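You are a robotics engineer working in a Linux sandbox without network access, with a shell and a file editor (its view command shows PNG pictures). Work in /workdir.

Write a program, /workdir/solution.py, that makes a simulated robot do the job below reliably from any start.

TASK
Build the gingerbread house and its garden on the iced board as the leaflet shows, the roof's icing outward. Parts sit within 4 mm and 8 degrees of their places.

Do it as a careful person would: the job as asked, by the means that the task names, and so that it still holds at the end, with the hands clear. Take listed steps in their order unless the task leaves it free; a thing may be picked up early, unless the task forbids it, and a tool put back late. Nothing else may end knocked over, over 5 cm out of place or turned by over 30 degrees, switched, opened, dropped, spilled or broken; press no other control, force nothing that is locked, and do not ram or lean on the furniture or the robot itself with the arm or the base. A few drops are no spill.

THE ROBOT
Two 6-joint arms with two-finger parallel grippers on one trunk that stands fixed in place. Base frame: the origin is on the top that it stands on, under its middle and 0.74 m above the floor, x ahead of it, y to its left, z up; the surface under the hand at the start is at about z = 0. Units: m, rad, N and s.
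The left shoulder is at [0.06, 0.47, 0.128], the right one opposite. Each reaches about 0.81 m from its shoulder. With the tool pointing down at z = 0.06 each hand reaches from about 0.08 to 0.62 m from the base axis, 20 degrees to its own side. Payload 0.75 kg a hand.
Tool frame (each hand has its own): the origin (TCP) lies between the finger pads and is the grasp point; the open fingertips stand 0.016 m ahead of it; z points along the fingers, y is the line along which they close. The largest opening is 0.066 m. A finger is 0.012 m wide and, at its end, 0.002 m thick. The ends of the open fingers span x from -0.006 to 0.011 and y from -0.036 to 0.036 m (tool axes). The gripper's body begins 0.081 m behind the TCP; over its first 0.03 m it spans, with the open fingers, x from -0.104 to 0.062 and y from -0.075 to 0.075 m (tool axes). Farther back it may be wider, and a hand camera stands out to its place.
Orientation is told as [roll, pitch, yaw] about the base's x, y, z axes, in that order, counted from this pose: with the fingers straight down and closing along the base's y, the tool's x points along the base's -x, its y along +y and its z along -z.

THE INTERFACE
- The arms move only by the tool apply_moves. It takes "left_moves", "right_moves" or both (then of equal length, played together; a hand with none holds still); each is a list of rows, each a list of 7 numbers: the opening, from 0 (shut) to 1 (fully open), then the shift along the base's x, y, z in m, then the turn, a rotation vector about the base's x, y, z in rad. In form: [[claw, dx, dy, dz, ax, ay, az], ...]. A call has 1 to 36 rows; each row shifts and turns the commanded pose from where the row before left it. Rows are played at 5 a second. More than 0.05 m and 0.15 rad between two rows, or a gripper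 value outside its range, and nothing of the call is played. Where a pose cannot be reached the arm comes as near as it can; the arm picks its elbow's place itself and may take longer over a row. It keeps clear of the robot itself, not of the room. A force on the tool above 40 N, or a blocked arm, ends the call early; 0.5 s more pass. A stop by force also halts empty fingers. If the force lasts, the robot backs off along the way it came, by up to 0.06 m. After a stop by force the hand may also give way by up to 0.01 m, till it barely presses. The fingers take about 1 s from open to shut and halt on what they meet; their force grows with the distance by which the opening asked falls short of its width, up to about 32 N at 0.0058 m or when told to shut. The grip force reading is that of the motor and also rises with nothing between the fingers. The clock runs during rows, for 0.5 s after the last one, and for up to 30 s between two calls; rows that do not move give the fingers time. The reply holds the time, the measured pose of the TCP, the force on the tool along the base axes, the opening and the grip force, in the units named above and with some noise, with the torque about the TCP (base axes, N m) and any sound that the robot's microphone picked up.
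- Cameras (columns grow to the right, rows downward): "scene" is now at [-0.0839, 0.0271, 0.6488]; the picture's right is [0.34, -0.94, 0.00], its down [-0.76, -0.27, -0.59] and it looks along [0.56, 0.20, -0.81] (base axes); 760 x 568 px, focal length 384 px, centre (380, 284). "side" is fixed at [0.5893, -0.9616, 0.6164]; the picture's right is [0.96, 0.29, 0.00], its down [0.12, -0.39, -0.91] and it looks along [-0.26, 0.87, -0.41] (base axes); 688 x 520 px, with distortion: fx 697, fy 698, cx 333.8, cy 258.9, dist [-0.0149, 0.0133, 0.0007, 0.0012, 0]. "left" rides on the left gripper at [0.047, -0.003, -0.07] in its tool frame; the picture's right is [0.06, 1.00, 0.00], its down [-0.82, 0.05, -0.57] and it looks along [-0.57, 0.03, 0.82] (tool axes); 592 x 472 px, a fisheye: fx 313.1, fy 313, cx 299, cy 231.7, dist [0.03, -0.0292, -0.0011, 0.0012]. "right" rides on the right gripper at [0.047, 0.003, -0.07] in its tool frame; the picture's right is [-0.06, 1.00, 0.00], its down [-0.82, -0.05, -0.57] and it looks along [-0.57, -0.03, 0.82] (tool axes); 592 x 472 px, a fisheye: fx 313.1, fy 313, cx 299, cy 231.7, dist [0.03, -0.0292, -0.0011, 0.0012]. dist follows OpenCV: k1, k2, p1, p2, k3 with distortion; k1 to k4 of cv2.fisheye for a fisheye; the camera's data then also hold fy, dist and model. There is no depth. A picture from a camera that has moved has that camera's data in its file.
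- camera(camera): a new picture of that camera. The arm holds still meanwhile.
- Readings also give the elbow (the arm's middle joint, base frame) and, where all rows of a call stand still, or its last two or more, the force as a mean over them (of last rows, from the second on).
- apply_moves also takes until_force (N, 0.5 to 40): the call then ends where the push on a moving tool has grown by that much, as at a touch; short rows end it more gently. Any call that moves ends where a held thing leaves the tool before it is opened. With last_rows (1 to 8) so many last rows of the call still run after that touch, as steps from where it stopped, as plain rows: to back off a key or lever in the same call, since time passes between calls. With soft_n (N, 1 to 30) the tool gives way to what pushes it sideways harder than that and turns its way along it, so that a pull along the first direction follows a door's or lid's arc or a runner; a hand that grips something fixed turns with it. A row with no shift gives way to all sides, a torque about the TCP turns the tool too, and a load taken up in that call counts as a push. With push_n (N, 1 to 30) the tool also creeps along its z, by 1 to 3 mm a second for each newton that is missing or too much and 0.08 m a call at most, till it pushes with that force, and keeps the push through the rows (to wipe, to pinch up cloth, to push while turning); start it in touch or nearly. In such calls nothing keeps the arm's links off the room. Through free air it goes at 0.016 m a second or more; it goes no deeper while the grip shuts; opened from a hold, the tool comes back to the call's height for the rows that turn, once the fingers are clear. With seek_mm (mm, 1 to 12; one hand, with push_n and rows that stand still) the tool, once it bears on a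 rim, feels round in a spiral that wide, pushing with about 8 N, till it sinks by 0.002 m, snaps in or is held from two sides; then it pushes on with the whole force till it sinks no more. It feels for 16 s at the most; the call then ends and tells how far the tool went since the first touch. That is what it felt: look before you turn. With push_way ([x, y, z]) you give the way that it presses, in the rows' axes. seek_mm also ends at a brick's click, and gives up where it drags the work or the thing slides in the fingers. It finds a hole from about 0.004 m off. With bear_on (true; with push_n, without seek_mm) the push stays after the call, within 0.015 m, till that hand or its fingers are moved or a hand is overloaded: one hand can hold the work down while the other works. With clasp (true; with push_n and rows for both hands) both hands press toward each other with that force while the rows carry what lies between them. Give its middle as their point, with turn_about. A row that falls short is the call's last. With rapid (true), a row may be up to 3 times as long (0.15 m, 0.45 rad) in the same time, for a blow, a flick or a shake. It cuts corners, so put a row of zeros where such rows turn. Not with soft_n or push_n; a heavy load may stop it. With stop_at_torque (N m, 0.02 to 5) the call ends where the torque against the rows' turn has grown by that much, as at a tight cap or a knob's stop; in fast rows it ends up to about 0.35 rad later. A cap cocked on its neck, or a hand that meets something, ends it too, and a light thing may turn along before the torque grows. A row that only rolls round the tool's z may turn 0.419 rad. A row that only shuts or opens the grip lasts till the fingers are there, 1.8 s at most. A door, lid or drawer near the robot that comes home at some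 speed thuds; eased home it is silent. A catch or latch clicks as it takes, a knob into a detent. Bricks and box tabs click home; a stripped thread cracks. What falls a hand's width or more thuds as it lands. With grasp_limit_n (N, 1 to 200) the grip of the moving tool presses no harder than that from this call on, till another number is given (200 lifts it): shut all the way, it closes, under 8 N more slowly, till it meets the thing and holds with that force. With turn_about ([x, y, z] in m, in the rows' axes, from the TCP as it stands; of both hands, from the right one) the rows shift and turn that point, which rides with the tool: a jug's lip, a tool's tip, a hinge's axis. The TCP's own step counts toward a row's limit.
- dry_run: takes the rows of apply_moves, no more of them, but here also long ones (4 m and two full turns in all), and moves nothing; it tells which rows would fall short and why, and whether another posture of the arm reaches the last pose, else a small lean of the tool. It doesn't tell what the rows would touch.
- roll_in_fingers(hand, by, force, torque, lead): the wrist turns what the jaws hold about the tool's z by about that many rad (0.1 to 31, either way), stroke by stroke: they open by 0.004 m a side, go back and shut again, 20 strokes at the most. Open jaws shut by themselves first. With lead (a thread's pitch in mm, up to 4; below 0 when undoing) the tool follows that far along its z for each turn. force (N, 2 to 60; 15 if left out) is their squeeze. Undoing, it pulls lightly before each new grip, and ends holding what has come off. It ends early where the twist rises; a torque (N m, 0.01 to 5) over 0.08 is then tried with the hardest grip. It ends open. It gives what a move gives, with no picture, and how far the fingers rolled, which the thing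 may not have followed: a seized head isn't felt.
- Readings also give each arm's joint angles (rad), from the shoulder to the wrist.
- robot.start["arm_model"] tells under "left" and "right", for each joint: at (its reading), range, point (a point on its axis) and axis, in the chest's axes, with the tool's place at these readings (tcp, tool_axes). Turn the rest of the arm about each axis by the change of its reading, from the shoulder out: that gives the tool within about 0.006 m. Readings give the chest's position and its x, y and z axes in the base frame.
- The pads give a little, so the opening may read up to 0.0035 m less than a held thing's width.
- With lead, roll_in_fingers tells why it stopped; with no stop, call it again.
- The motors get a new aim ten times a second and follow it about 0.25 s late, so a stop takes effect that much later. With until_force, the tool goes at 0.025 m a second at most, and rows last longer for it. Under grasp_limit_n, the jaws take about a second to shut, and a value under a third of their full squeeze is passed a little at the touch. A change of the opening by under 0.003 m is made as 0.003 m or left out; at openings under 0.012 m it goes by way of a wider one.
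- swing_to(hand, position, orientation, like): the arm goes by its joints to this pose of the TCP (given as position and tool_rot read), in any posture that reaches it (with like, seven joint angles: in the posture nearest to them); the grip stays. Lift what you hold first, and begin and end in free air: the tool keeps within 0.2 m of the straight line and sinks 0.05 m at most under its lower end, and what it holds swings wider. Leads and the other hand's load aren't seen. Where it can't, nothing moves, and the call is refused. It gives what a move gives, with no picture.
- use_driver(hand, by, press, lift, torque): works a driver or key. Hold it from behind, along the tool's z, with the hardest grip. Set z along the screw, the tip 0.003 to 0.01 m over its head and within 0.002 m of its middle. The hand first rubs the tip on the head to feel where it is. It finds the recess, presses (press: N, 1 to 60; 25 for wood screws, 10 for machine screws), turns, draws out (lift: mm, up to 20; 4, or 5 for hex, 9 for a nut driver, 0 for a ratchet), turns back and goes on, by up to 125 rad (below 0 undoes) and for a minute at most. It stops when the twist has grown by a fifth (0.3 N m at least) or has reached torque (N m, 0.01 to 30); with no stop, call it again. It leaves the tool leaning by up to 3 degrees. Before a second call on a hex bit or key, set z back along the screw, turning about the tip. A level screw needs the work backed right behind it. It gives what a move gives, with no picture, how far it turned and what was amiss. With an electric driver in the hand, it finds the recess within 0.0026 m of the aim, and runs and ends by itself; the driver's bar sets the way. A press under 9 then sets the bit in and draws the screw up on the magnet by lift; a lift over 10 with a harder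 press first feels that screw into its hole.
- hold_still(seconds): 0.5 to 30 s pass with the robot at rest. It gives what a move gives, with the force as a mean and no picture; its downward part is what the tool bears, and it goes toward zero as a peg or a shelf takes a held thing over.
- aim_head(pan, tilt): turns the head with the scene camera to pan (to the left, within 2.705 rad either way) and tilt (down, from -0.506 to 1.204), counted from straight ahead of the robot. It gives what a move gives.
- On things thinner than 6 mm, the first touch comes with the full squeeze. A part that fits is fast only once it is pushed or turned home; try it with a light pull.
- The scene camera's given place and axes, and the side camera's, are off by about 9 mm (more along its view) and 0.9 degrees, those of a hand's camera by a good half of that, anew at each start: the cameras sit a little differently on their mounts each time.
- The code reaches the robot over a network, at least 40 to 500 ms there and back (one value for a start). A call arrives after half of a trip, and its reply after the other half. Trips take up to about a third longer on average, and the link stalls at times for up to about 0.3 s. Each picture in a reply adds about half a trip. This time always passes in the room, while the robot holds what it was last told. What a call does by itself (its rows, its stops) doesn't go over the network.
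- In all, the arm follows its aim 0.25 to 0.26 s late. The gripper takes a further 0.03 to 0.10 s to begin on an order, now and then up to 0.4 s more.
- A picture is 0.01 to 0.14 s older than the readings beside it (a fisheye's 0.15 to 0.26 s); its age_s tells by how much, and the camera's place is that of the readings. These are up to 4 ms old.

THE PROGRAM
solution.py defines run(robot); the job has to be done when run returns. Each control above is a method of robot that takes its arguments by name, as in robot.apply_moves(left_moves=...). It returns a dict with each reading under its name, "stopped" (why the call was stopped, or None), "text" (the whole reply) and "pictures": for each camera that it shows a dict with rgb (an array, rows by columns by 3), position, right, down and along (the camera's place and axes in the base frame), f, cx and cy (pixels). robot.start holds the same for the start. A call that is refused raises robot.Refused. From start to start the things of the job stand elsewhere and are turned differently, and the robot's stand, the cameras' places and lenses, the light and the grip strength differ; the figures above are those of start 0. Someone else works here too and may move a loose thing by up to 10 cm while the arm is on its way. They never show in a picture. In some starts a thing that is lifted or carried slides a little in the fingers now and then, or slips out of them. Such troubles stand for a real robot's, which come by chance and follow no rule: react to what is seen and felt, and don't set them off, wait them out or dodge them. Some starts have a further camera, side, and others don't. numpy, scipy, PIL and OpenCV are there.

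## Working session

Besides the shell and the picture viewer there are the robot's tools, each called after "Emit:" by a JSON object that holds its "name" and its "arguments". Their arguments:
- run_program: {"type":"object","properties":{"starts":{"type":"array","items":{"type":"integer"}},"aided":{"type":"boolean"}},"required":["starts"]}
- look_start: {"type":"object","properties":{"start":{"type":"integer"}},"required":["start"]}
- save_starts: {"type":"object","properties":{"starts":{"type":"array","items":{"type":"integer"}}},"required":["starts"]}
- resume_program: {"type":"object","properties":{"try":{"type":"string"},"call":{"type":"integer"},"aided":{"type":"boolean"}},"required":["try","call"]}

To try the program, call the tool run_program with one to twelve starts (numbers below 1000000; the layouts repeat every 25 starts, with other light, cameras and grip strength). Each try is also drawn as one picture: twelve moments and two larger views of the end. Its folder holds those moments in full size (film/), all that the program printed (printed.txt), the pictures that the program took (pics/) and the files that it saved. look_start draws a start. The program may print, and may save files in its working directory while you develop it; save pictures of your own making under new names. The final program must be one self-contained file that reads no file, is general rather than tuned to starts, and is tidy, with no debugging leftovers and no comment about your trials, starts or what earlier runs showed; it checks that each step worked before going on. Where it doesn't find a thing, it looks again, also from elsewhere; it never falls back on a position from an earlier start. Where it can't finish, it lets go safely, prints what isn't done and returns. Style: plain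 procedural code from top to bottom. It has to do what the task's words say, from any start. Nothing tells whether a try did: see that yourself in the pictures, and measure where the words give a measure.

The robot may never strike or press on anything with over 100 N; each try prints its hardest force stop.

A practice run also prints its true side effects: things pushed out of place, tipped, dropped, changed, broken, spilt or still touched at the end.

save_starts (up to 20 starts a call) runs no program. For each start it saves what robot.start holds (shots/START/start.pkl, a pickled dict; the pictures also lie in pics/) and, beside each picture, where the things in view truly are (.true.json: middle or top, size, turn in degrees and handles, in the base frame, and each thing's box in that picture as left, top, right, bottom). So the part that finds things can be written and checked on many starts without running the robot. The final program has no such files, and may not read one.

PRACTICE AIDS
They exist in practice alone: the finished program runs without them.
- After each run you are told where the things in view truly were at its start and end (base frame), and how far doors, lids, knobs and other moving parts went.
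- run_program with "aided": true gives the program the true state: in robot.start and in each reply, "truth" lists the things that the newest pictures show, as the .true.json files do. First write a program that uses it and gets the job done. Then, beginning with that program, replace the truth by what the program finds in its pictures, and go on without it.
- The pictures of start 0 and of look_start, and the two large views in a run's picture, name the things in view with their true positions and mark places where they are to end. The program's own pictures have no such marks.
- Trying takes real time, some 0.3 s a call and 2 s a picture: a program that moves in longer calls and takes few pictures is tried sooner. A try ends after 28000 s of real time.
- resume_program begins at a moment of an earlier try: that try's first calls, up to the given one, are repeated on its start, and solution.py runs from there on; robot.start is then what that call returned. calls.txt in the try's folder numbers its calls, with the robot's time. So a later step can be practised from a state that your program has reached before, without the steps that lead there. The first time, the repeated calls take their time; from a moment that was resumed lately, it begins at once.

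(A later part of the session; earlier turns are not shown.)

```bash
cd /workdir && wc -l src/*.py tail.py && cat src/a_base.py src/e_motion.py
```

```text
  194 src/a_base.py
  211 src/b_shapes.py
  228 src/c_vision.py
  251 src/d_world.py
  232 src/e_motion.py
  168 src/f_look.py
  157 src/g_plan.py
  326 src/h_skills.py
  130 src/z_main.py
  143 tail.py
 2040 total
"""Build the gingerbread house and its garden on the iced board.

Every thing is known by its shape and is found by fitting that shape's edges to the pictures of the hand
cameras.  Lengths are in metres and angles in radians unless a name or a comment says otherwise; a pose
is a 4 x 4 matrix.
"""
from contextlib import suppress
from functools import cache
from itertools import product

import cv2
import numpy as np
from scipy.linalg import block_diag
from scipy.ndimage import gaussian_filter1d, map_coordinates
from scipy.spatial import cKDTree
from scipy.spatial.transform import Rotation

MM = 0.001
DEG = np.pi / 180
HANDS = ("left", "right")
inv = np.linalg.inv
norm = np.linalg.norm


class Record:
    """A bundle of named values."""

    def __init__(self, **values):
        vars(self).update(values)


class Trouble(Exception):
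    """A step could not be done."""


class NoWay(Trouble):
    """An arm could not set out."""


# ---------------------------------------------------------------- poses

def shift(x=0.0, y=0.0, z=0.0):
    pose = np.eye(4)
    pose[:3, 3] = x, y, z
    return pose


def turn(axis, angle):
    i, j = {"x": (1, 2), "y": (2, 0), "z": (0, 1)}[axis]
    pose = np.eye(4)
    pose[i, i] = pose[j, j] = np.cos(angle)
    pose[j, i] = np.sin(angle)
    pose[i, j] = -pose[j, i]
    return pose


def from_vector(vector):
    """The pose for a shift and a rotation vector."""
    pose = shift(*vector[:3])
    pose[:3, :3] = cv2.Rodrigues(np.array(vector[3:], float))[0]
    return pose


def to_vector(pose):
    return np.r_[pose[:3, 3], Rotation.from_matrix(pose[:3, :3]).as_rotvec()]


def from_axes(x, z, origin):
    """The pose with this z axis and with its x axis as near to x as can be."""
    z = unit(np.array(z, float))
    x = unit(np.array(x, float) - z * np.dot(x, z))
    pose = shift(*origin)
    pose[:3, :3] = np.c_[x, np.cross(z, x), z]
    return pose


def apply(pose, points):
    return np.asarray(points) @ pose[:3, :3].T + pose[:3, 3]


def unit(vectors):
    return vectors / (norm(vectors, axis=-1, keepdims=True) + 1e-12)


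def heading(pose):
    return np.arctan2(pose[1, 0], pose[0, 0])


def levelled(pose):
    """The same place and heading, standing flat on the table."""
    return shift(pose[0, 3], pose[1, 3]) @ turn("z", heading(pose))


def apart(a, b):
    """The distance and the angle between two poses."""
    difference = to_vector(inv(a) @ b)
    return norm(difference[:3]), norm(difference[3:])


# ---------------------------------------------------------------- arm kinematics

SHOULDER = {"left": np.array([0.06, 0.47, 0.128]), "right": np.array([0.06, -0.47, 0.128])}
JOINT_SIGN = {"left": np.array([-1, 1, 1, -1, 1, -1]), "right": np.ones(6)}
JOINT_LOW = np.array([-2.5, -1.75, 0.6, -2.0, 0.22, -2.97])      # short of a straight elbow or wrist
JOINT_HIGH = np.array([2.5, 1.17, 3.0, 2.0, 2.15, 2.97])
UPPER_ARM, UPPER_BEND, FOREARM, WRIST_TO_TCP = np.hypot(0.06, 0.3), np.arctan2(0.06, 0.3), 0.3, 0.2
DOWN = np.diag([-1.0, 1.0, -1.0, 1.0])


def links(hand, q):
    """The poses of the elbow, the wrist and the tool at the joint angles q."""
    elbow = shift(*SHOULDER[hand]) @ turn("z", q[0]) @ turn("y", q[1]) @ shift(0.06, 0, 0.3) @ turn("y", q[2])
    wrist = elbow @ shift(z=FOREARM) @ turn("z", q[3]) @ turn("y", q[4])
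    return elbow, wrist, wrist @ turn("z", q[5]) @ shift(z=WRIST_TO_TCP)


def forward(hand, q):
    return links(hand, q)[2]


def inverse(hand, tool, near=None):
    """The joint angles for a tool pose, elbow up, or None where the wrist is out of reach.

    With near, they are those of the same posture; otherwise the wrist bends downward."""
    wrist = tool[:3, 3] - WRIST_TO_TCP * tool[:3, 2] - SHOULDER[hand]
    reach = norm(wrist)
    bend = (reach ** 2 - UPPER_ARM ** 2 - FOREARM ** 2) / (2 * UPPER_ARM * FOREARM)
    if abs(bend) > 1:
        return None
    bend = np.arccos(bend)
    lead = np.arctan2(FOREARM * np.sin(bend), UPPER_ARM + FOREARM * np.cos(bend))
    q = np.zeros(6)
    q[:3] = np.arctan2(wrist[1], wrist[0]), np.arccos(wrist[2] / reach) - lead - UPPER_BEND, bend + UPPER_BEND
    rest = (turn("z", q[0]) @ turn("y", q[1] + q[2]))[:3, :3].T @ tool[:3, :3]
    options = []
    for s in (1, -1):
        q[3:] = (np.arctan2(s * rest[1, 2], s * rest[0, 2]), s * np.arccos(np.clip(rest[2, 2], -1, 1)),
                 np.arctan2(s * rest[2, 1], -s * rest[2, 0]))
        options.append(q.copy() if near is None else near + (q - near + np.pi) % (2 * np.pi) - np.pi)
    return options[0] if near is None else min(options, key=lambda option: norm(option - near))


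# ---------------------------------------------------------------- cameras

def fisheye_gain(k, angle):
    square = angle * angle
    return 1 + square * (k[0] + square * (k[1] + square * (k[2] + square * k[3])))


def project(view, points):
    """The pixels of points that are given in the camera's frame."""
    if view.fisheye:
        radius = np.hypot(points[..., 0], points[..., 1]) + 1e-12
        angle = np.minimum(np.arctan2(radius, points[..., 2]), 1.5)
        scale = angle * fisheye_gain(view.dist, angle) / radius
    else:
        scale = 1 / np.maximum(points[..., 2], 1e-3)
    return points[..., :2] * scale[..., None] * view.focal + view.centre


def pixels(view, points):
    """The pixels of points that are given in the base frame."""
    return project(view, apply(inv(view.pose), points))


def rays(view, spots):
    """Unit directions through pixels, in the base frame."""
    flat = (np.asarray(spots, float) - view.centre) / view.focal
    radius = norm(flat, axis=-1, keepdims=True) + 1e-12
    angle = radius if view.fisheye else np.arctan(radius)
    for _ in range(8 if view.fisheye else 0):
        angle = np.minimum(radius / fisheye_gain(view.dist, angle), 1.5)
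    return np.concatenate([flat / radius * np.sin(angle), np.cos(angle)], -1) @ view.pose[:3, :3].T


def in_frame(view, spots, border=4):
    height, width = view.rgb.shape[:2]
    inside = ((spots > border) & (spots < (width - 1 - border, height - 1 - border))).all(-1)
    return inside & (norm(spots - view.centre, axis=-1) < 318) if view.fisheye else inside


def sample(image, spots, order=1):
    if image.ndim == 3:
        return np.stack([sample(image[..., c], spots, order) for c in range(image.shape[2])], -1)
    return map_coordinates(image, [spots[..., 1], spots[..., 0]], order=order, mode="nearest")


def make_view(picture):
    rgb = np.asarray(picture["rgb"], np.float32)
    return Record(rgb=rgb, hidden=np.zeros(rgb.shape[:2], np.uint8),
                  pose=from_axes(picture["right"], picture["along"], picture["position"]),
                  fisheye=picture.get("model") == "fisheye", dist=picture.get("dist"),
                  focal=np.array([picture["f"], picture.get("fy", picture["f"])]),
                  centre=np.array([picture["cx"], picture["cy"]]))


# ---------------------------------------------------------------- keeping clear

MARGIN = 0.02                                       # room to keep on a way through free air
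WIDEST = 0.066
BACK_WALL = 0.68
STAND = np.vstack([tube((0, 0, 0), (0, 0, 0.75), 0.055)]
                  + [tube((*place[:2], 0), (*place[:2], top), radius) for place in SHOULDER.values()
                     for top, radius in ((0.025, 0.11), (0.17, 0.07))])
OTHER_JOBS = box_surface((150, 600), (-600, -290), (0, 90), 15)


def reach(arm, tool, near=None, spare=0.0):
    """The joint angles that bring a hand to a pose, with so much to spare before their limits, or None."""
    q = inverse(arm.name, tool @ inv(arm.local), near)
    return q if q is not None and np.minimum(q - arm.offsets - JOINT_LOW, JOINT_HIGH - q + arm.offsets).min() > spare else None


def arm_surface(arm, q, gap):
    elbow, wrist, tool = links(arm.name, q)
    return np.vstack([apply(tool, hand_surface(round(gap / MM))[0]), tube(SHOULDER[arm.name], elbow[:3, 3], 0.06),
                      tube(apply(elbow, (0, 0, -0.04)), apply(elbow, (0, 0, FOREARM + 0.03)), 0.042)])


def scenery(but=(), more=()):
    """A search tree over the surfaces of everything that a hand must keep clear of."""
    surfaces = [apply(where(thing), thing.shape.surface) for thing in solids(but)]
    return cKDTree(np.vstack([STAND, OTHER_JOBS, *surfaces, *more]), leafsize=32, balanced_tree=False)


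def scenery_for(arm, coming=()):
    """The same with the other arm as it stands, and in the postures that it will come to."""
    postures = [q for q in (arm.other.q, *coming) if q is not None]
    return scenery([load_of(arm)], [arm_surface(arm.other, q, arm.other.gap) for q in postures])


def gap_to_link(points, a, b):
    run = (b - a)[:, None]
    along = np.clip(((points - a[:, None]) * run).sum(-1) / (run * run).sum(-1), 0, 1)
    return norm(points - a[:, None] - along[..., None] * run, axis=-1)


def room_at(points, tree, farthest):
    """How far points are from the scenery, the table and the room's walls."""
    return np.min([tree.query(points, distance_upper_bound=farthest)[0], points[..., 2] - world.floor,
                   world.side_wall - points[..., 1], BACK_WALL - points[..., 0]], 0)


def room(arm, path, gap, tree, load=None):
    """For each posture, how far the arm stays from all else; load is (shape, pose in the hand)."""
    local, needs = hand_surface(round(gap / MM))
    if load:
        held = apply(load[1], load[0].surface[::1 + len(load[0].surface) // 300])
        local, needs = np.vstack([local, held]), np.r_[needs, np.zeros(len(held))]
    elbows, wrists, tools = np.array([links(arm.name, q) for q in path]).transpose(1, 0, 2, 3)
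    points = local @ tools[:, :3, :3].transpose(0, 2, 1) + tools[:, None, :3, 3]
    elbows, wrists = elbows[:, :3, 3], wrists[:, :3, 3]
    far = points[:, norm(local + WRIST_TO_TCP * UP, axis=1) > 0.1][:, ::3]
    own = np.minimum(gap_to_link(far, elbows, wrists) - 0.02, gap_to_link(far, elbows, 0 * elbows + SHOULDER[arm.name]) - 0.06)
    forearm = wrists[:, None] + np.linspace(0, 1, 12)[:, None] * (elbows - wrists)[:, None]
    waist, shoulder, elbow = np.array(path)[:, :3].T
    heel = SHOULDER[arm.name][1] + 0.3 * np.sin(shoulder) * np.sin(waist)
    ahead = UPPER_ARM * np.sin(shoulder + UPPER_BEND) + FOREARM * np.sin(shoulder + elbow)
    return np.min([own.min(1), (room_at(points, tree, 0.04) - needs).min(1), room_at(forearm, tree, 0.08).min(1) - 0.045,
                   world.side_wall - heel - 0.03, ahead - 0.08], 0).clip(max=0.03)


def held(arm):
    part = load_of(arm)
    return part and (part.shape, part.local)


def between(arm, a, b, step):
    """Postures from a to b, with no part of the hand going farther than step from one to the next."""
    lever = max(0.25, norm(forward(arm.name, a)[:3, 3] - SHOULDER[arm.name]))
    length = norm((b - a) * (lever, lever, 0.4, 0.2, 0.25, 0.15))
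    return list(np.linspace(a, b, 2 + int(length / step))[1:])


def route(arm, goal, gap):
    """The corners of a way through free air to a posture, or None."""
    tree, load, ends = scenery_for(arm), held(arm), np.array([arm.q, goal])
    tight = room(arm, ends, gap, tree, load) - 0.002

    def is_free(a, b):
        path = np.array(between(arm, a, b, 0.015))
        needed = np.minimum((tight + 0.03 * norm(path[:, None] - ends, axis=2)).min(1), MARGIN)
        return all((room(arm, path[k::4], gap, tree, load) >= needed[k::4]).all() for k in range(min(4, len(path))))

    if is_free(*ends):
        return [goal]
    branches = [[[arm.q]], [[goal]]]
    for k in range(240):
        side = k % 2
        branch = branches[side][0 if k < 6 else RANDOM.integers(len(branches[side]))]
        if k < 6:
            corner = reach(arm, shift(z=0.05 * (1 + k // 2)) @ forward(arm.name, branch[-1]), branch[-1])
        else:
            toward = RANDOM.uniform(0, 0.6, 6) * (ends[1 - side] - branch[-1]) * RANDOM.integers(2)
            corner = branch[-1] + toward + RANDOM.normal((0, -0.25, 0, 0, 0.1, 0), 0.2) * RANDOM.uniform(0.2, 1.2)
            corner = np.clip(corner, JOINT_LOW + arm.offsets, JOINT_HIGH + arm.offsets)
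        if corner is None or not is_free(branch[-1], corner):
            continue
        branches[side].append(branch + [corner])
        for facing in branches[1 - side][:-4:-1]:
            if is_free(corner, facing[-1]):
                way = branch + [corner] + facing[::-1]
                return (way[::-1] if side else way)[1:]
    return None


# ---------------------------------------------------------------- moving the arms
# Friction keeps each joint short of its command by a play, on whichever side it came from, and its weight adds
# a sag.  Commands are led by both, and both are learnt from the readings after each free move.

PLAY = np.array([2, 10, 5, 2.5, 2.5, 2.5]) / 1000
SAG = np.array([0, -12, -7, 0, 0, 0]) / 1000


def take_readings(reply):
    for arm in world.arms:
        note_joints(arm, joint_reading(reply, arm.name))
        arm.gap = reply[arm.name + "_finger_gap"]


def aim_at_reading(arm):
    arm.aim, arm.sent = arm.reading, forward(arm.name, arm.reading)


def command(arm, aims, openings):
    """Play joint commands and gaps as rows."""
    rows = []
    for arm.aim, arm.opening in zip(aims, openings):
        tool = forward(arm.name, arm.aim)
        step = np.r_[tool[:3, 3] - arm.sent[:3, 3], to_vector(tool @ inv(arm.sent))[3:]]
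        count = 1 + int(max(norm(step[:3]) / 0.049, norm(step[3:]) / 0.149))
        step = np.round(step / count, 4)
        rows += [[float(np.clip(arm.opening / WIDEST, 0, 1)), *map(float, step)]] * count
        arm.sent[:3, 3] += count * step[:3]
        arm.sent[:3, :3] = from_vector(count * step)[:3, :3] @ arm.sent[:3, :3]
    for first in range(0, len(rows), 36):
        reply = world.robot.apply_moves(**{arm.name + "_moves": rows[first:first + 36]})
        take_readings(reply)
        if reply["stopped"] or "out of reach" in reply["text"]:
            aim_at_reading(arm)
            raise Trouble(f"the {arm.name} arm was stopped: {reply['stopped'] or 'out of reach'}")


def follow(arm, path, openings=None, rest=1, touching=False):
    """Move along postures, one to a row."""
    openings = list(np.broadcast_to(arm.opening if openings is None else openings, len(path)))
    lead, last, aims = arm.aim - arm.reading, arm.q, []
    start, sides = arm.reading, np.zeros(6)
    for q in path:
        moves = abs(q - last) > 0.0006
        sides, last = np.where(moves, np.sign(q - last), sides), np.where(moves, q, last)
        lead = np.where(sides == 0, lead, arm.sag + sides * arm.play)
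        if not aims:
            aims.append(arm.reading + lead)
        aims.append(last - arm.offsets + lead)
    command(arm, aims + aims[-1:] * rest, openings[:1] + openings + openings[-1:] * rest)
    miss = np.where(sides == 0, 0, arm.aim - arm.reading - lead)
    if abs(miss).max() > 0.15:
        aim_at_reading(arm)
        raise Trouble(f"the {arm.name} arm didn't follow")
    if not touching:
        turned = (sides * arm.sides < 0) & (norm(arm.reading - start) < 0.15)
        arm.play = np.clip(arm.play + turned * sides * miss / 4, 0.3 * PLAY, 1.6 * PLAY)
        arm.sag = arm.sag + miss * np.where(turned, 0.75, 1)
    arm.sides = np.where(sides == 0, arm.sides, sides)


def lines(arm, tools, step, start=None):
    """Postures along straight lines through tool poses, or None where they leave the arm's reach."""
    path = [arm.q if start is None else start]
    for tool in tools:
        begin = forward(arm.name, path[-1]) @ arm.local
        move = to_vector(inv(begin) @ tool)
        for share in np.linspace(0, 1, 2 + int(max(norm(move[:3]), 0.25 * norm(move[3:])) / step))[1:]:
            path.append(reach(arm, begin @ from_vector(share * move), path[-1], -0.06))
            if path[-1] is None:
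                return None
    return path[1:]


def glide(arm, *tools, step=0.01, **options):
    """Move the hand in straight lines through tool poses."""
    path = lines(arm, tools, step)
    if path is None:
        raise Trouble(f"the {arm.name} hand can't get there in a straight line")
    follow(arm, path, **options)


def settle(arm, tool, within, tries=3):
    """Move the hand straight to a pose, and again till it rests near enough to it."""
    for _ in range(tries):
        distance, angle = apart(where(arm), tool)
        if max(distance, 0.08 * angle) < within:
            break
        glide(arm, tool)


def set_gap(arm, gap, rows=3):
    command(arm, [arm.aim] * rows, [gap] * rows)


def travel(arm, goal, gap=None):
    """Go to a posture through free air; the other arm makes way if its hand is empty."""
    gap, other = arm.opening if gap is None else gap, arm.other
    if goal is None:
        raise NoWay(f"the {arm.name} hand can't reach that far")
    widest, load = max(gap, arm.gap), held(arm)
    points = arm_surface(arm, goal, widest)
    if load:
        points = np.vstack([points, apply(forward(arm.name, goal) @ load[1], load[0].surface)])
    movable = not load_of(other) and goal is not arm.home and norm(other.q - other.home) > 0.1
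    crowded = movable and cKDTree(arm_surface(other, other.q, other.gap)).query(points)[0].min() < 0.05
    corners = None if crowded else route(arm, goal, widest)
    if corners is None and movable:
        travel(other, other.home)
        corners = route(arm, goal, widest)
    if corners is None:
        raise NoWay(f"there is no free way for the {arm.name} arm")
    path = []
    for a, b in zip([arm.q] + corners, corners):
        path += between(arm, a, b, 0.03 if load_of(arm) else 0.04)
        path.append(b)
    if len(path) > 5 and room(arm, [goal], gap, scenery_for(arm), held(arm))[0] < 0.028:
        follow(arm, path[:-3], gap)
        path = path[-3:]
    follow(arm, path, gap)
```

```bash
cd /workdir && cat src/f_look.py src/z_main.py
```

```text
# ---------------------------------------------------------------- looking around

def viewpoints(arm, point, distances, steepest=0.25, coming=()):
    """Postures with room around them from which the camera looks at a point, between its fingers."""
    tree, found = scenery_for(arm, coming), []
    for _ in range(2500):
        way = unit(RANDOM.standard_normal(3))
        way[2] = -abs(way[2])
        if way[2] > -steepest:
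            continue
        eye = from_axes(RANDOM.standard_normal(3), way, point - way * RANDOM.uniform(*distances))
        q = reach(arm, eye @ turn("x", -18 * DEG) @ inv(arm.camera.local))
        if q is not None and abs(q[3]) < 1.4 and room(arm, [q], WIDEST, tree)[0] > 0.028:
            found.append(q)
            if len(found) == 40:
                break
    return found


def view_worth(arm, q, things):
    """How much a picture from a posture would add to what is known of a part, and of its place on a second thing."""
    view, tool = Record(**vars(arm.lens)), forward(arm.name, q)
    view.pose = tool @ arm.camera.local
    mask_hands(view, tool, WIDEST)
    part, noise, worth = things[0], 0, 0
    for thing in things:
        (edges, own), pose = figure(thing), where(thing)
        slope = contour(view, edges, pose, in_the_way(thing) + [(a, pose @ b, c, d) for a, b, c, d in own]).slope
        information = slope.T @ slope * 300 / (60 + len(slope)) + inv(spread(8, 8))
        noise += carried(inv(where(part)) @ pose, inv(information) + blur_of(view, thing))
        worth += 3 * np.log(min(len(slope) + 1, 60 if thing is part else 150))
    prior = doubt(part, things[1] if things[1:] else arm.camera) + part.leeway / 25
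    return worth - 2 * is_edge_on(view, part) - np.linalg.slogdet(inv(inv(prior) + inv(noise)) + spread(0.25, 0.4))[1]


def look(arm, *things):
    """Take a picture and learn from it; tells for each of the things whether it shows."""
    view = photograph(arm)
    return [sight(view, thing) for thing in things]


def watch(arm, things, coming=(), views=1):
    """Bring a free hand's camera to where it sees things well, and look, till each has shown in so many views."""
    middle = apply(where(things[0]), things[0].shape.surface.mean(0))
    options = viewpoints(arm, middle, (0.13, 0.25), 0.1, coming) + viewpoints(arm, middle, (0.25, 0.42), 0.1, coming)[:20]
    if room(arm, [arm.q], WIDEST, scenery_for(arm, coming))[0] > 0.025 and arm.opening == WIDEST:
        options.append(arm.q)
    seen = np.zeros(len(things), int)
    for _ in range(views + 3):
        if not options or seen.min() >= views:
            break
        best = max(options, key=lambda q: view_worth(arm, q, things) - 0.3 * norm(q - arm.q))
        with suppress(NoWay):
            if best is not arm.q:
                travel(arm, best, WIDEST)
            seen += look(arm, *things[::-1])[::-1]
        options = [q for q in options if apart(forward(arm.name, q), forward(arm.name, best))[0] > 0.05]
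    return seen > 0


def look_down(point):
    """A picture of a spot on the table from high above, by the nearer free hand that can take one."""
    for arm in sorted(world.arms, key=lambda arm: norm(SHOULDER[arm.name][:2] - point[:2])):
        options = [] if load_of(arm) else viewpoints(arm, np.r_[point[:2], 0], (0.33, 0.42), 0.85)
        options.sort(key=lambda q: norm(q - arm.q) + 4 * (forward(arm.name, q) @ arm.camera.local)[2, 2])
        for q in options[:3]:
            with suppress(NoWay):
                travel(arm, q, WIDEST)
                return photograph(arm)
    return None


def spots_around(point):
    return [np.add(point[:2], step) for step in ((0, 0), (0, 0), (0, 0.12), (0, -0.12), (0.1, 0), (-0.1, 0))]


def find_fixture(thing, near):
    """Find the board, the rack or the tray, looking from one place after another."""
    headings = heading(thing.local) + np.arange(-25, 26) * 3 * DEG if is_found(thing) else np.arange(120) * 3 * DEG
    for spot in spots_around(near):
        view = look_down(spot)
        if view:
            sight_fingers(view)
            if discover(view, thing, spot, 0.15, headings, 120):
                return view
    raise Trouble(f"the {thing.name} can't be found")


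def sight_fixtures(view):
    for thing in (world.board, world.rack, world.tray):
        if is_found(thing):
            sight(view, thing)


def calibrate(views):
    """Learn the errors of the joints and the cameras' mounts from pictures taken in very different postures."""
    for arm, things in zip(world.arms, ((world.board, world.rack), (world.tray, world.board))):
        taken = [arm.q]
        for k in range(6):
            options = viewpoints(arm, where(things[k % 2])[:3, 3], (0.28, 0.42), 0.55)
            if options:
                taken.append(max(options, key=lambda q: min(norm((q - done) * (2, 2, 2, 1, 1, 0.4)) for done in taken)))
                travel(arm, taken[-1], (WIDEST, 0.04, WIDEST)[k % 3])
                views.append(photograph(arm))
                sight_fingers(views[-1])
                sight_fixtures(views[-1])
        travel(arm, arm.home, WIDEST)
    world.covariance = world.first_covariance.copy()
    for view in views:
        recall(view)
        sight_fingers(view)
        sight_fixtures(view)


def recall(view):
    """Bring the arms' model to where they stood for a view."""
    for arm, reading in zip(world.arms, view.readings):
        note_joints(arm, reading)
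    view.pose = where(view.arm.camera)
    mask_hands(view, where(view.arm), view.gap)


def spot_lollipop(view, part):
    """Search a view for a lollipop that lies about."""
    camera = view.arm.camera
    shaky = influence(camera) @ world.covariance @ influence(camera).T
    for pose in lying_lollipops(view, part.shape.cue):
        result = fit(view, part.shape.edges, pose, 2 * LYING + carried(inv(pose), shaky))
        if is_good(result, 20, 0.6):
            put(part, None, result.pose, 4 * LYING, LYING)
            part.lost = False
            absorb(view, part, result)
            return True
    return False


def find_lollipop(part):
    """Find a lollipop, looking from one place after another."""
    near = where(part)[:2, 3]
    put(part, None, shift(*near, -1), LYING)
    everywhere = sorted(product((0.17, 0.42), (-0.2, 0.0, 0.2, 0.4)), key=lambda spot: norm(near - spot))
    for spot in [near] + everywhere:
        view = look_down(np.array(spot))
        if view and spot_lollipop(view, part):
            return


def survey():
    """Find everything, with the hands kept high until the arms' errors are known."""
    for arm in world.arms[::-1]:
        travel(arm, arm.home, WIDEST)
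    views = [find_fixture(thing, near) for thing, near in
             ((world.board, (0.27, 0.18)), (world.rack, (0.33, 0.46)), (world.tray, (0.3, -0.12)))]
    calibrate(views)
    for part, view in product(world.parts[-2:], views[::-1]):
        recall(view)
        spot_lollipop(view, part) if part.lost else sight(view, part)
    for near in ((0.56, 0.15), (0.6, -0.3)):
        leaflet_pose = search(views, LEAFLET.edges, np.array(near), 0.15, np.arange(-108, -70, 3) * DEG)[0]
        add_thing("leaflet", LEAFLET, None, leaflet_pose, NUDGE)
    set_gap(world.arms[0], WIDEST, 1)
    world.side_wall = max(world.side_wall, apply(where(world.rack), RACK.surface)[:, 1].max())
    for part in world.parts[-2:]:
        if part.lost:
            find_lollipop(part)
    world.floor = 0.0


# ---------------------------------------------------------------- the job

def add_arm(hand):
    start = world.robot.start
    lens, reading = make_view(start["pictures"][hand]), joint_reading(start, hand)
    world.robot.swing_to(hand=hand, position=start[hand + "_position"], orientation=start[hand + "_tool_rot"],
                         like=start[hand + "_joint angles"])
    mount = inv(tool_reading(start, hand)) @ lens.pose
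    joints = add_thing(hand + " joints", covariance=np.diag((np.array([1, 1, 1.5, 2.5, 2.5, 3]) * DEG) ** 2))
    home = inverse(hand, shift(0.3, 0.3 * np.sign(SHOULDER[hand][1]), 0.27) @ DOWN)
    arm = add_thing(hand, None, joints, np.eye(4), FLEX, reading=reading, offsets=np.zeros(6),
                    sag=SAG, play=PLAY, sides=np.zeros(6), gap=start[hand + "_finger_gap"], opening=WIDEST, mount=mount, lens=lens, home=home)
    arm.camera, lens.arm = add_thing(hand + " camera", None, arm, mount, spread((3, 3, 6), 0.4)), arm
    aim_at_reading(arm)
    pose_arm(arm)
    return arm


def add_part(name, shape, on, local, goal, entry=0.008, needs=()):
    """A part with its place in the rack or the tray, its goal on the board, how deep it goes in there, and the
    numbers of the parts that it rests on."""
    world.parts.append(add_thing(name, shape, on, local, IN_SLOT, goal=goal, entry=entry, needs=needs, lost=not on))


def set_up(robot):
    vars(world).clear()
    vars(world).update(robot=robot, things=[], parts=[], covariance=np.zeros((0, 0)), floor=0.17, side_wall=0.595)
    left, right = world.arms = [add_arm(hand) for hand in HANDS]
    left.other, right.other = right, left
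    world.board, world.rack, world.tray = add_thing("board", BOARD), add_thing("rack", RACK), add_thing("tray", TRAY)
    rack, tray, across = world.rack, world.tray, turn("z", np.pi / 2)
    stand = [shift(0, -0.1 + 0.04 * k, 0.008) for k in range(6)]
    for k, side in enumerate((-1, 1)):
        add_part("side wall", WALL, rack, stand[k], shift(0.043 * side, 0.032, 0.008) @ across)
    add_part("door gable", DOOR_GABLE, rack, stand[4], shift(0, -0.011, 0.016), 0.072, (0, 1))
    add_part("window gable", WINDOW_GABLE, rack, stand[5], shift(0, 0.075, 0.016), 0.072, (0, 1))
    for k, side in enumerate((-1, 1)):
        add_part("roof panel", ROOF, rack, stand[2 + k], shift(0, 0.032, 0.016) @ turn("z", side * np.pi / 2)
                 @ shift(0, -0.061, 0.0668) @ turn("x", -np.pi / 4) @ shift(y=-0.003), needs=(2, 3))
    add_part("candy stick", STICK, tray, shift(-0.06, -0.095, 0.03) @ turn("y", np.pi / 2),
             shift(0, 0.092, 0.15) @ turn("x", np.pi / 2), needs=(4, 5))
    for side in (-1, 1):
        add_part("lower tree half", LOWER_TREE, tray, shift(0.042 * side, 0, 0.0125), shift(0.107 * side, 0.02, 0.008))
    for k, side in enumerate((-1, 1)):
        add_part("pointed tree half", POINTED_TREE, tray, shift(0.042 * side, 0.045, 0.0125),
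                 shift(0.107 * side, 0.02, 0.016) @ across, 0.05, (7 + k,))
    add_part("gingerbread man", MAN, tray, shift(-0.044, -0.045, 0.0125), shift(-0.058, -0.075, 0.008))
    add_part("fence", FENCE, tray, shift(0.036, -0.045, 0.0125), shift(0.058, -0.075, 0.008))
    for colour, x in HOLES.items():
        add_part(colour + " lollipop", LOLLIPOPS[colour], None, shift(0.3, 0, -1), shift(x * MM, -0.072, 0.008))
    world.first_covariance = world.covariance.copy()


def holds_on(part):
    """The holds by which a part can be taken, with room to spare if there are such."""
    holds = best_holds(part, [where(part)], 0.035, 0.08) or best_holds(part, [where(part)], 0.02, 0.02)
    if not holds:
        raise Trouble("it is out of reach")
    return holds


def next_step(part):
    if part.lost:
        find_again(part)
    elif part.on in world.arms:
        _, end, handover = plan(part, [Record(arm=part.on, grip=grip_on(part), cost=0)], 0.02)
        set_down(part, end) if end else hand_over(part, handover)
    elif is_seated(part):
        nudge(part)
    else:
        take(part, plan(part, holds_on(part), 0.1)[0])


def is_handy(part):
    """Whether a lollipop lies off the board, where it can still be taken when the house stands."""
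    points = apply(inv(where(world.board)) @ where(part), part.shape.surface)
    if part.lost or part.on in world.arms or (abs(points[:, :2]) < (0.135, 0.1)).all(1).any():
        return False
    return bool(best_holds(part, [where(part)], 0.035, 0.08, more=finished_house()))


def next_step_aside(part):
    if part.lost:
        find_again(part)
    elif part.on in world.arms:
        lay_aside(part)
    else:
        take(part, holds_on(part)[0])


def attempt(part, step):
    """Do a step; if that goes wrong, say why and draw back."""
    try:
        step(part)
        return True
    except (Trouble, world.robot.Refused) as trouble:
        print(f"{part.name}: {trouble}")
    with suppress(Trouble, world.robot.Refused):
        back_off()
    return False


def bring(part, step, is_there):
    """Take a part from wherever it is to where it should be, a step at a time, and don't keep it in the hand."""
    troubles = 0
    for _ in range(20):
        if is_there(part) or troubles == 5:
            break
        troubles += not attempt(part, step)
    if part.on in world.arms:
        attempt(part, lay_aside)


def build():
    for part in world.parts[-2:]:
        bring(part, next_step_aside, is_handy)
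    for part in world.parts:
        if all(is_seated(world.parts[k]) for k in part.needs):
            bring(part, next_step, is_home)
    for arm in world.arms:
        travel(arm, arm.home, WIDEST)
    print("Not done:", [part.name for part in world.parts if not is_home(part)])


def run(robot):
    set_up(robot)
    survey()
    build()
```

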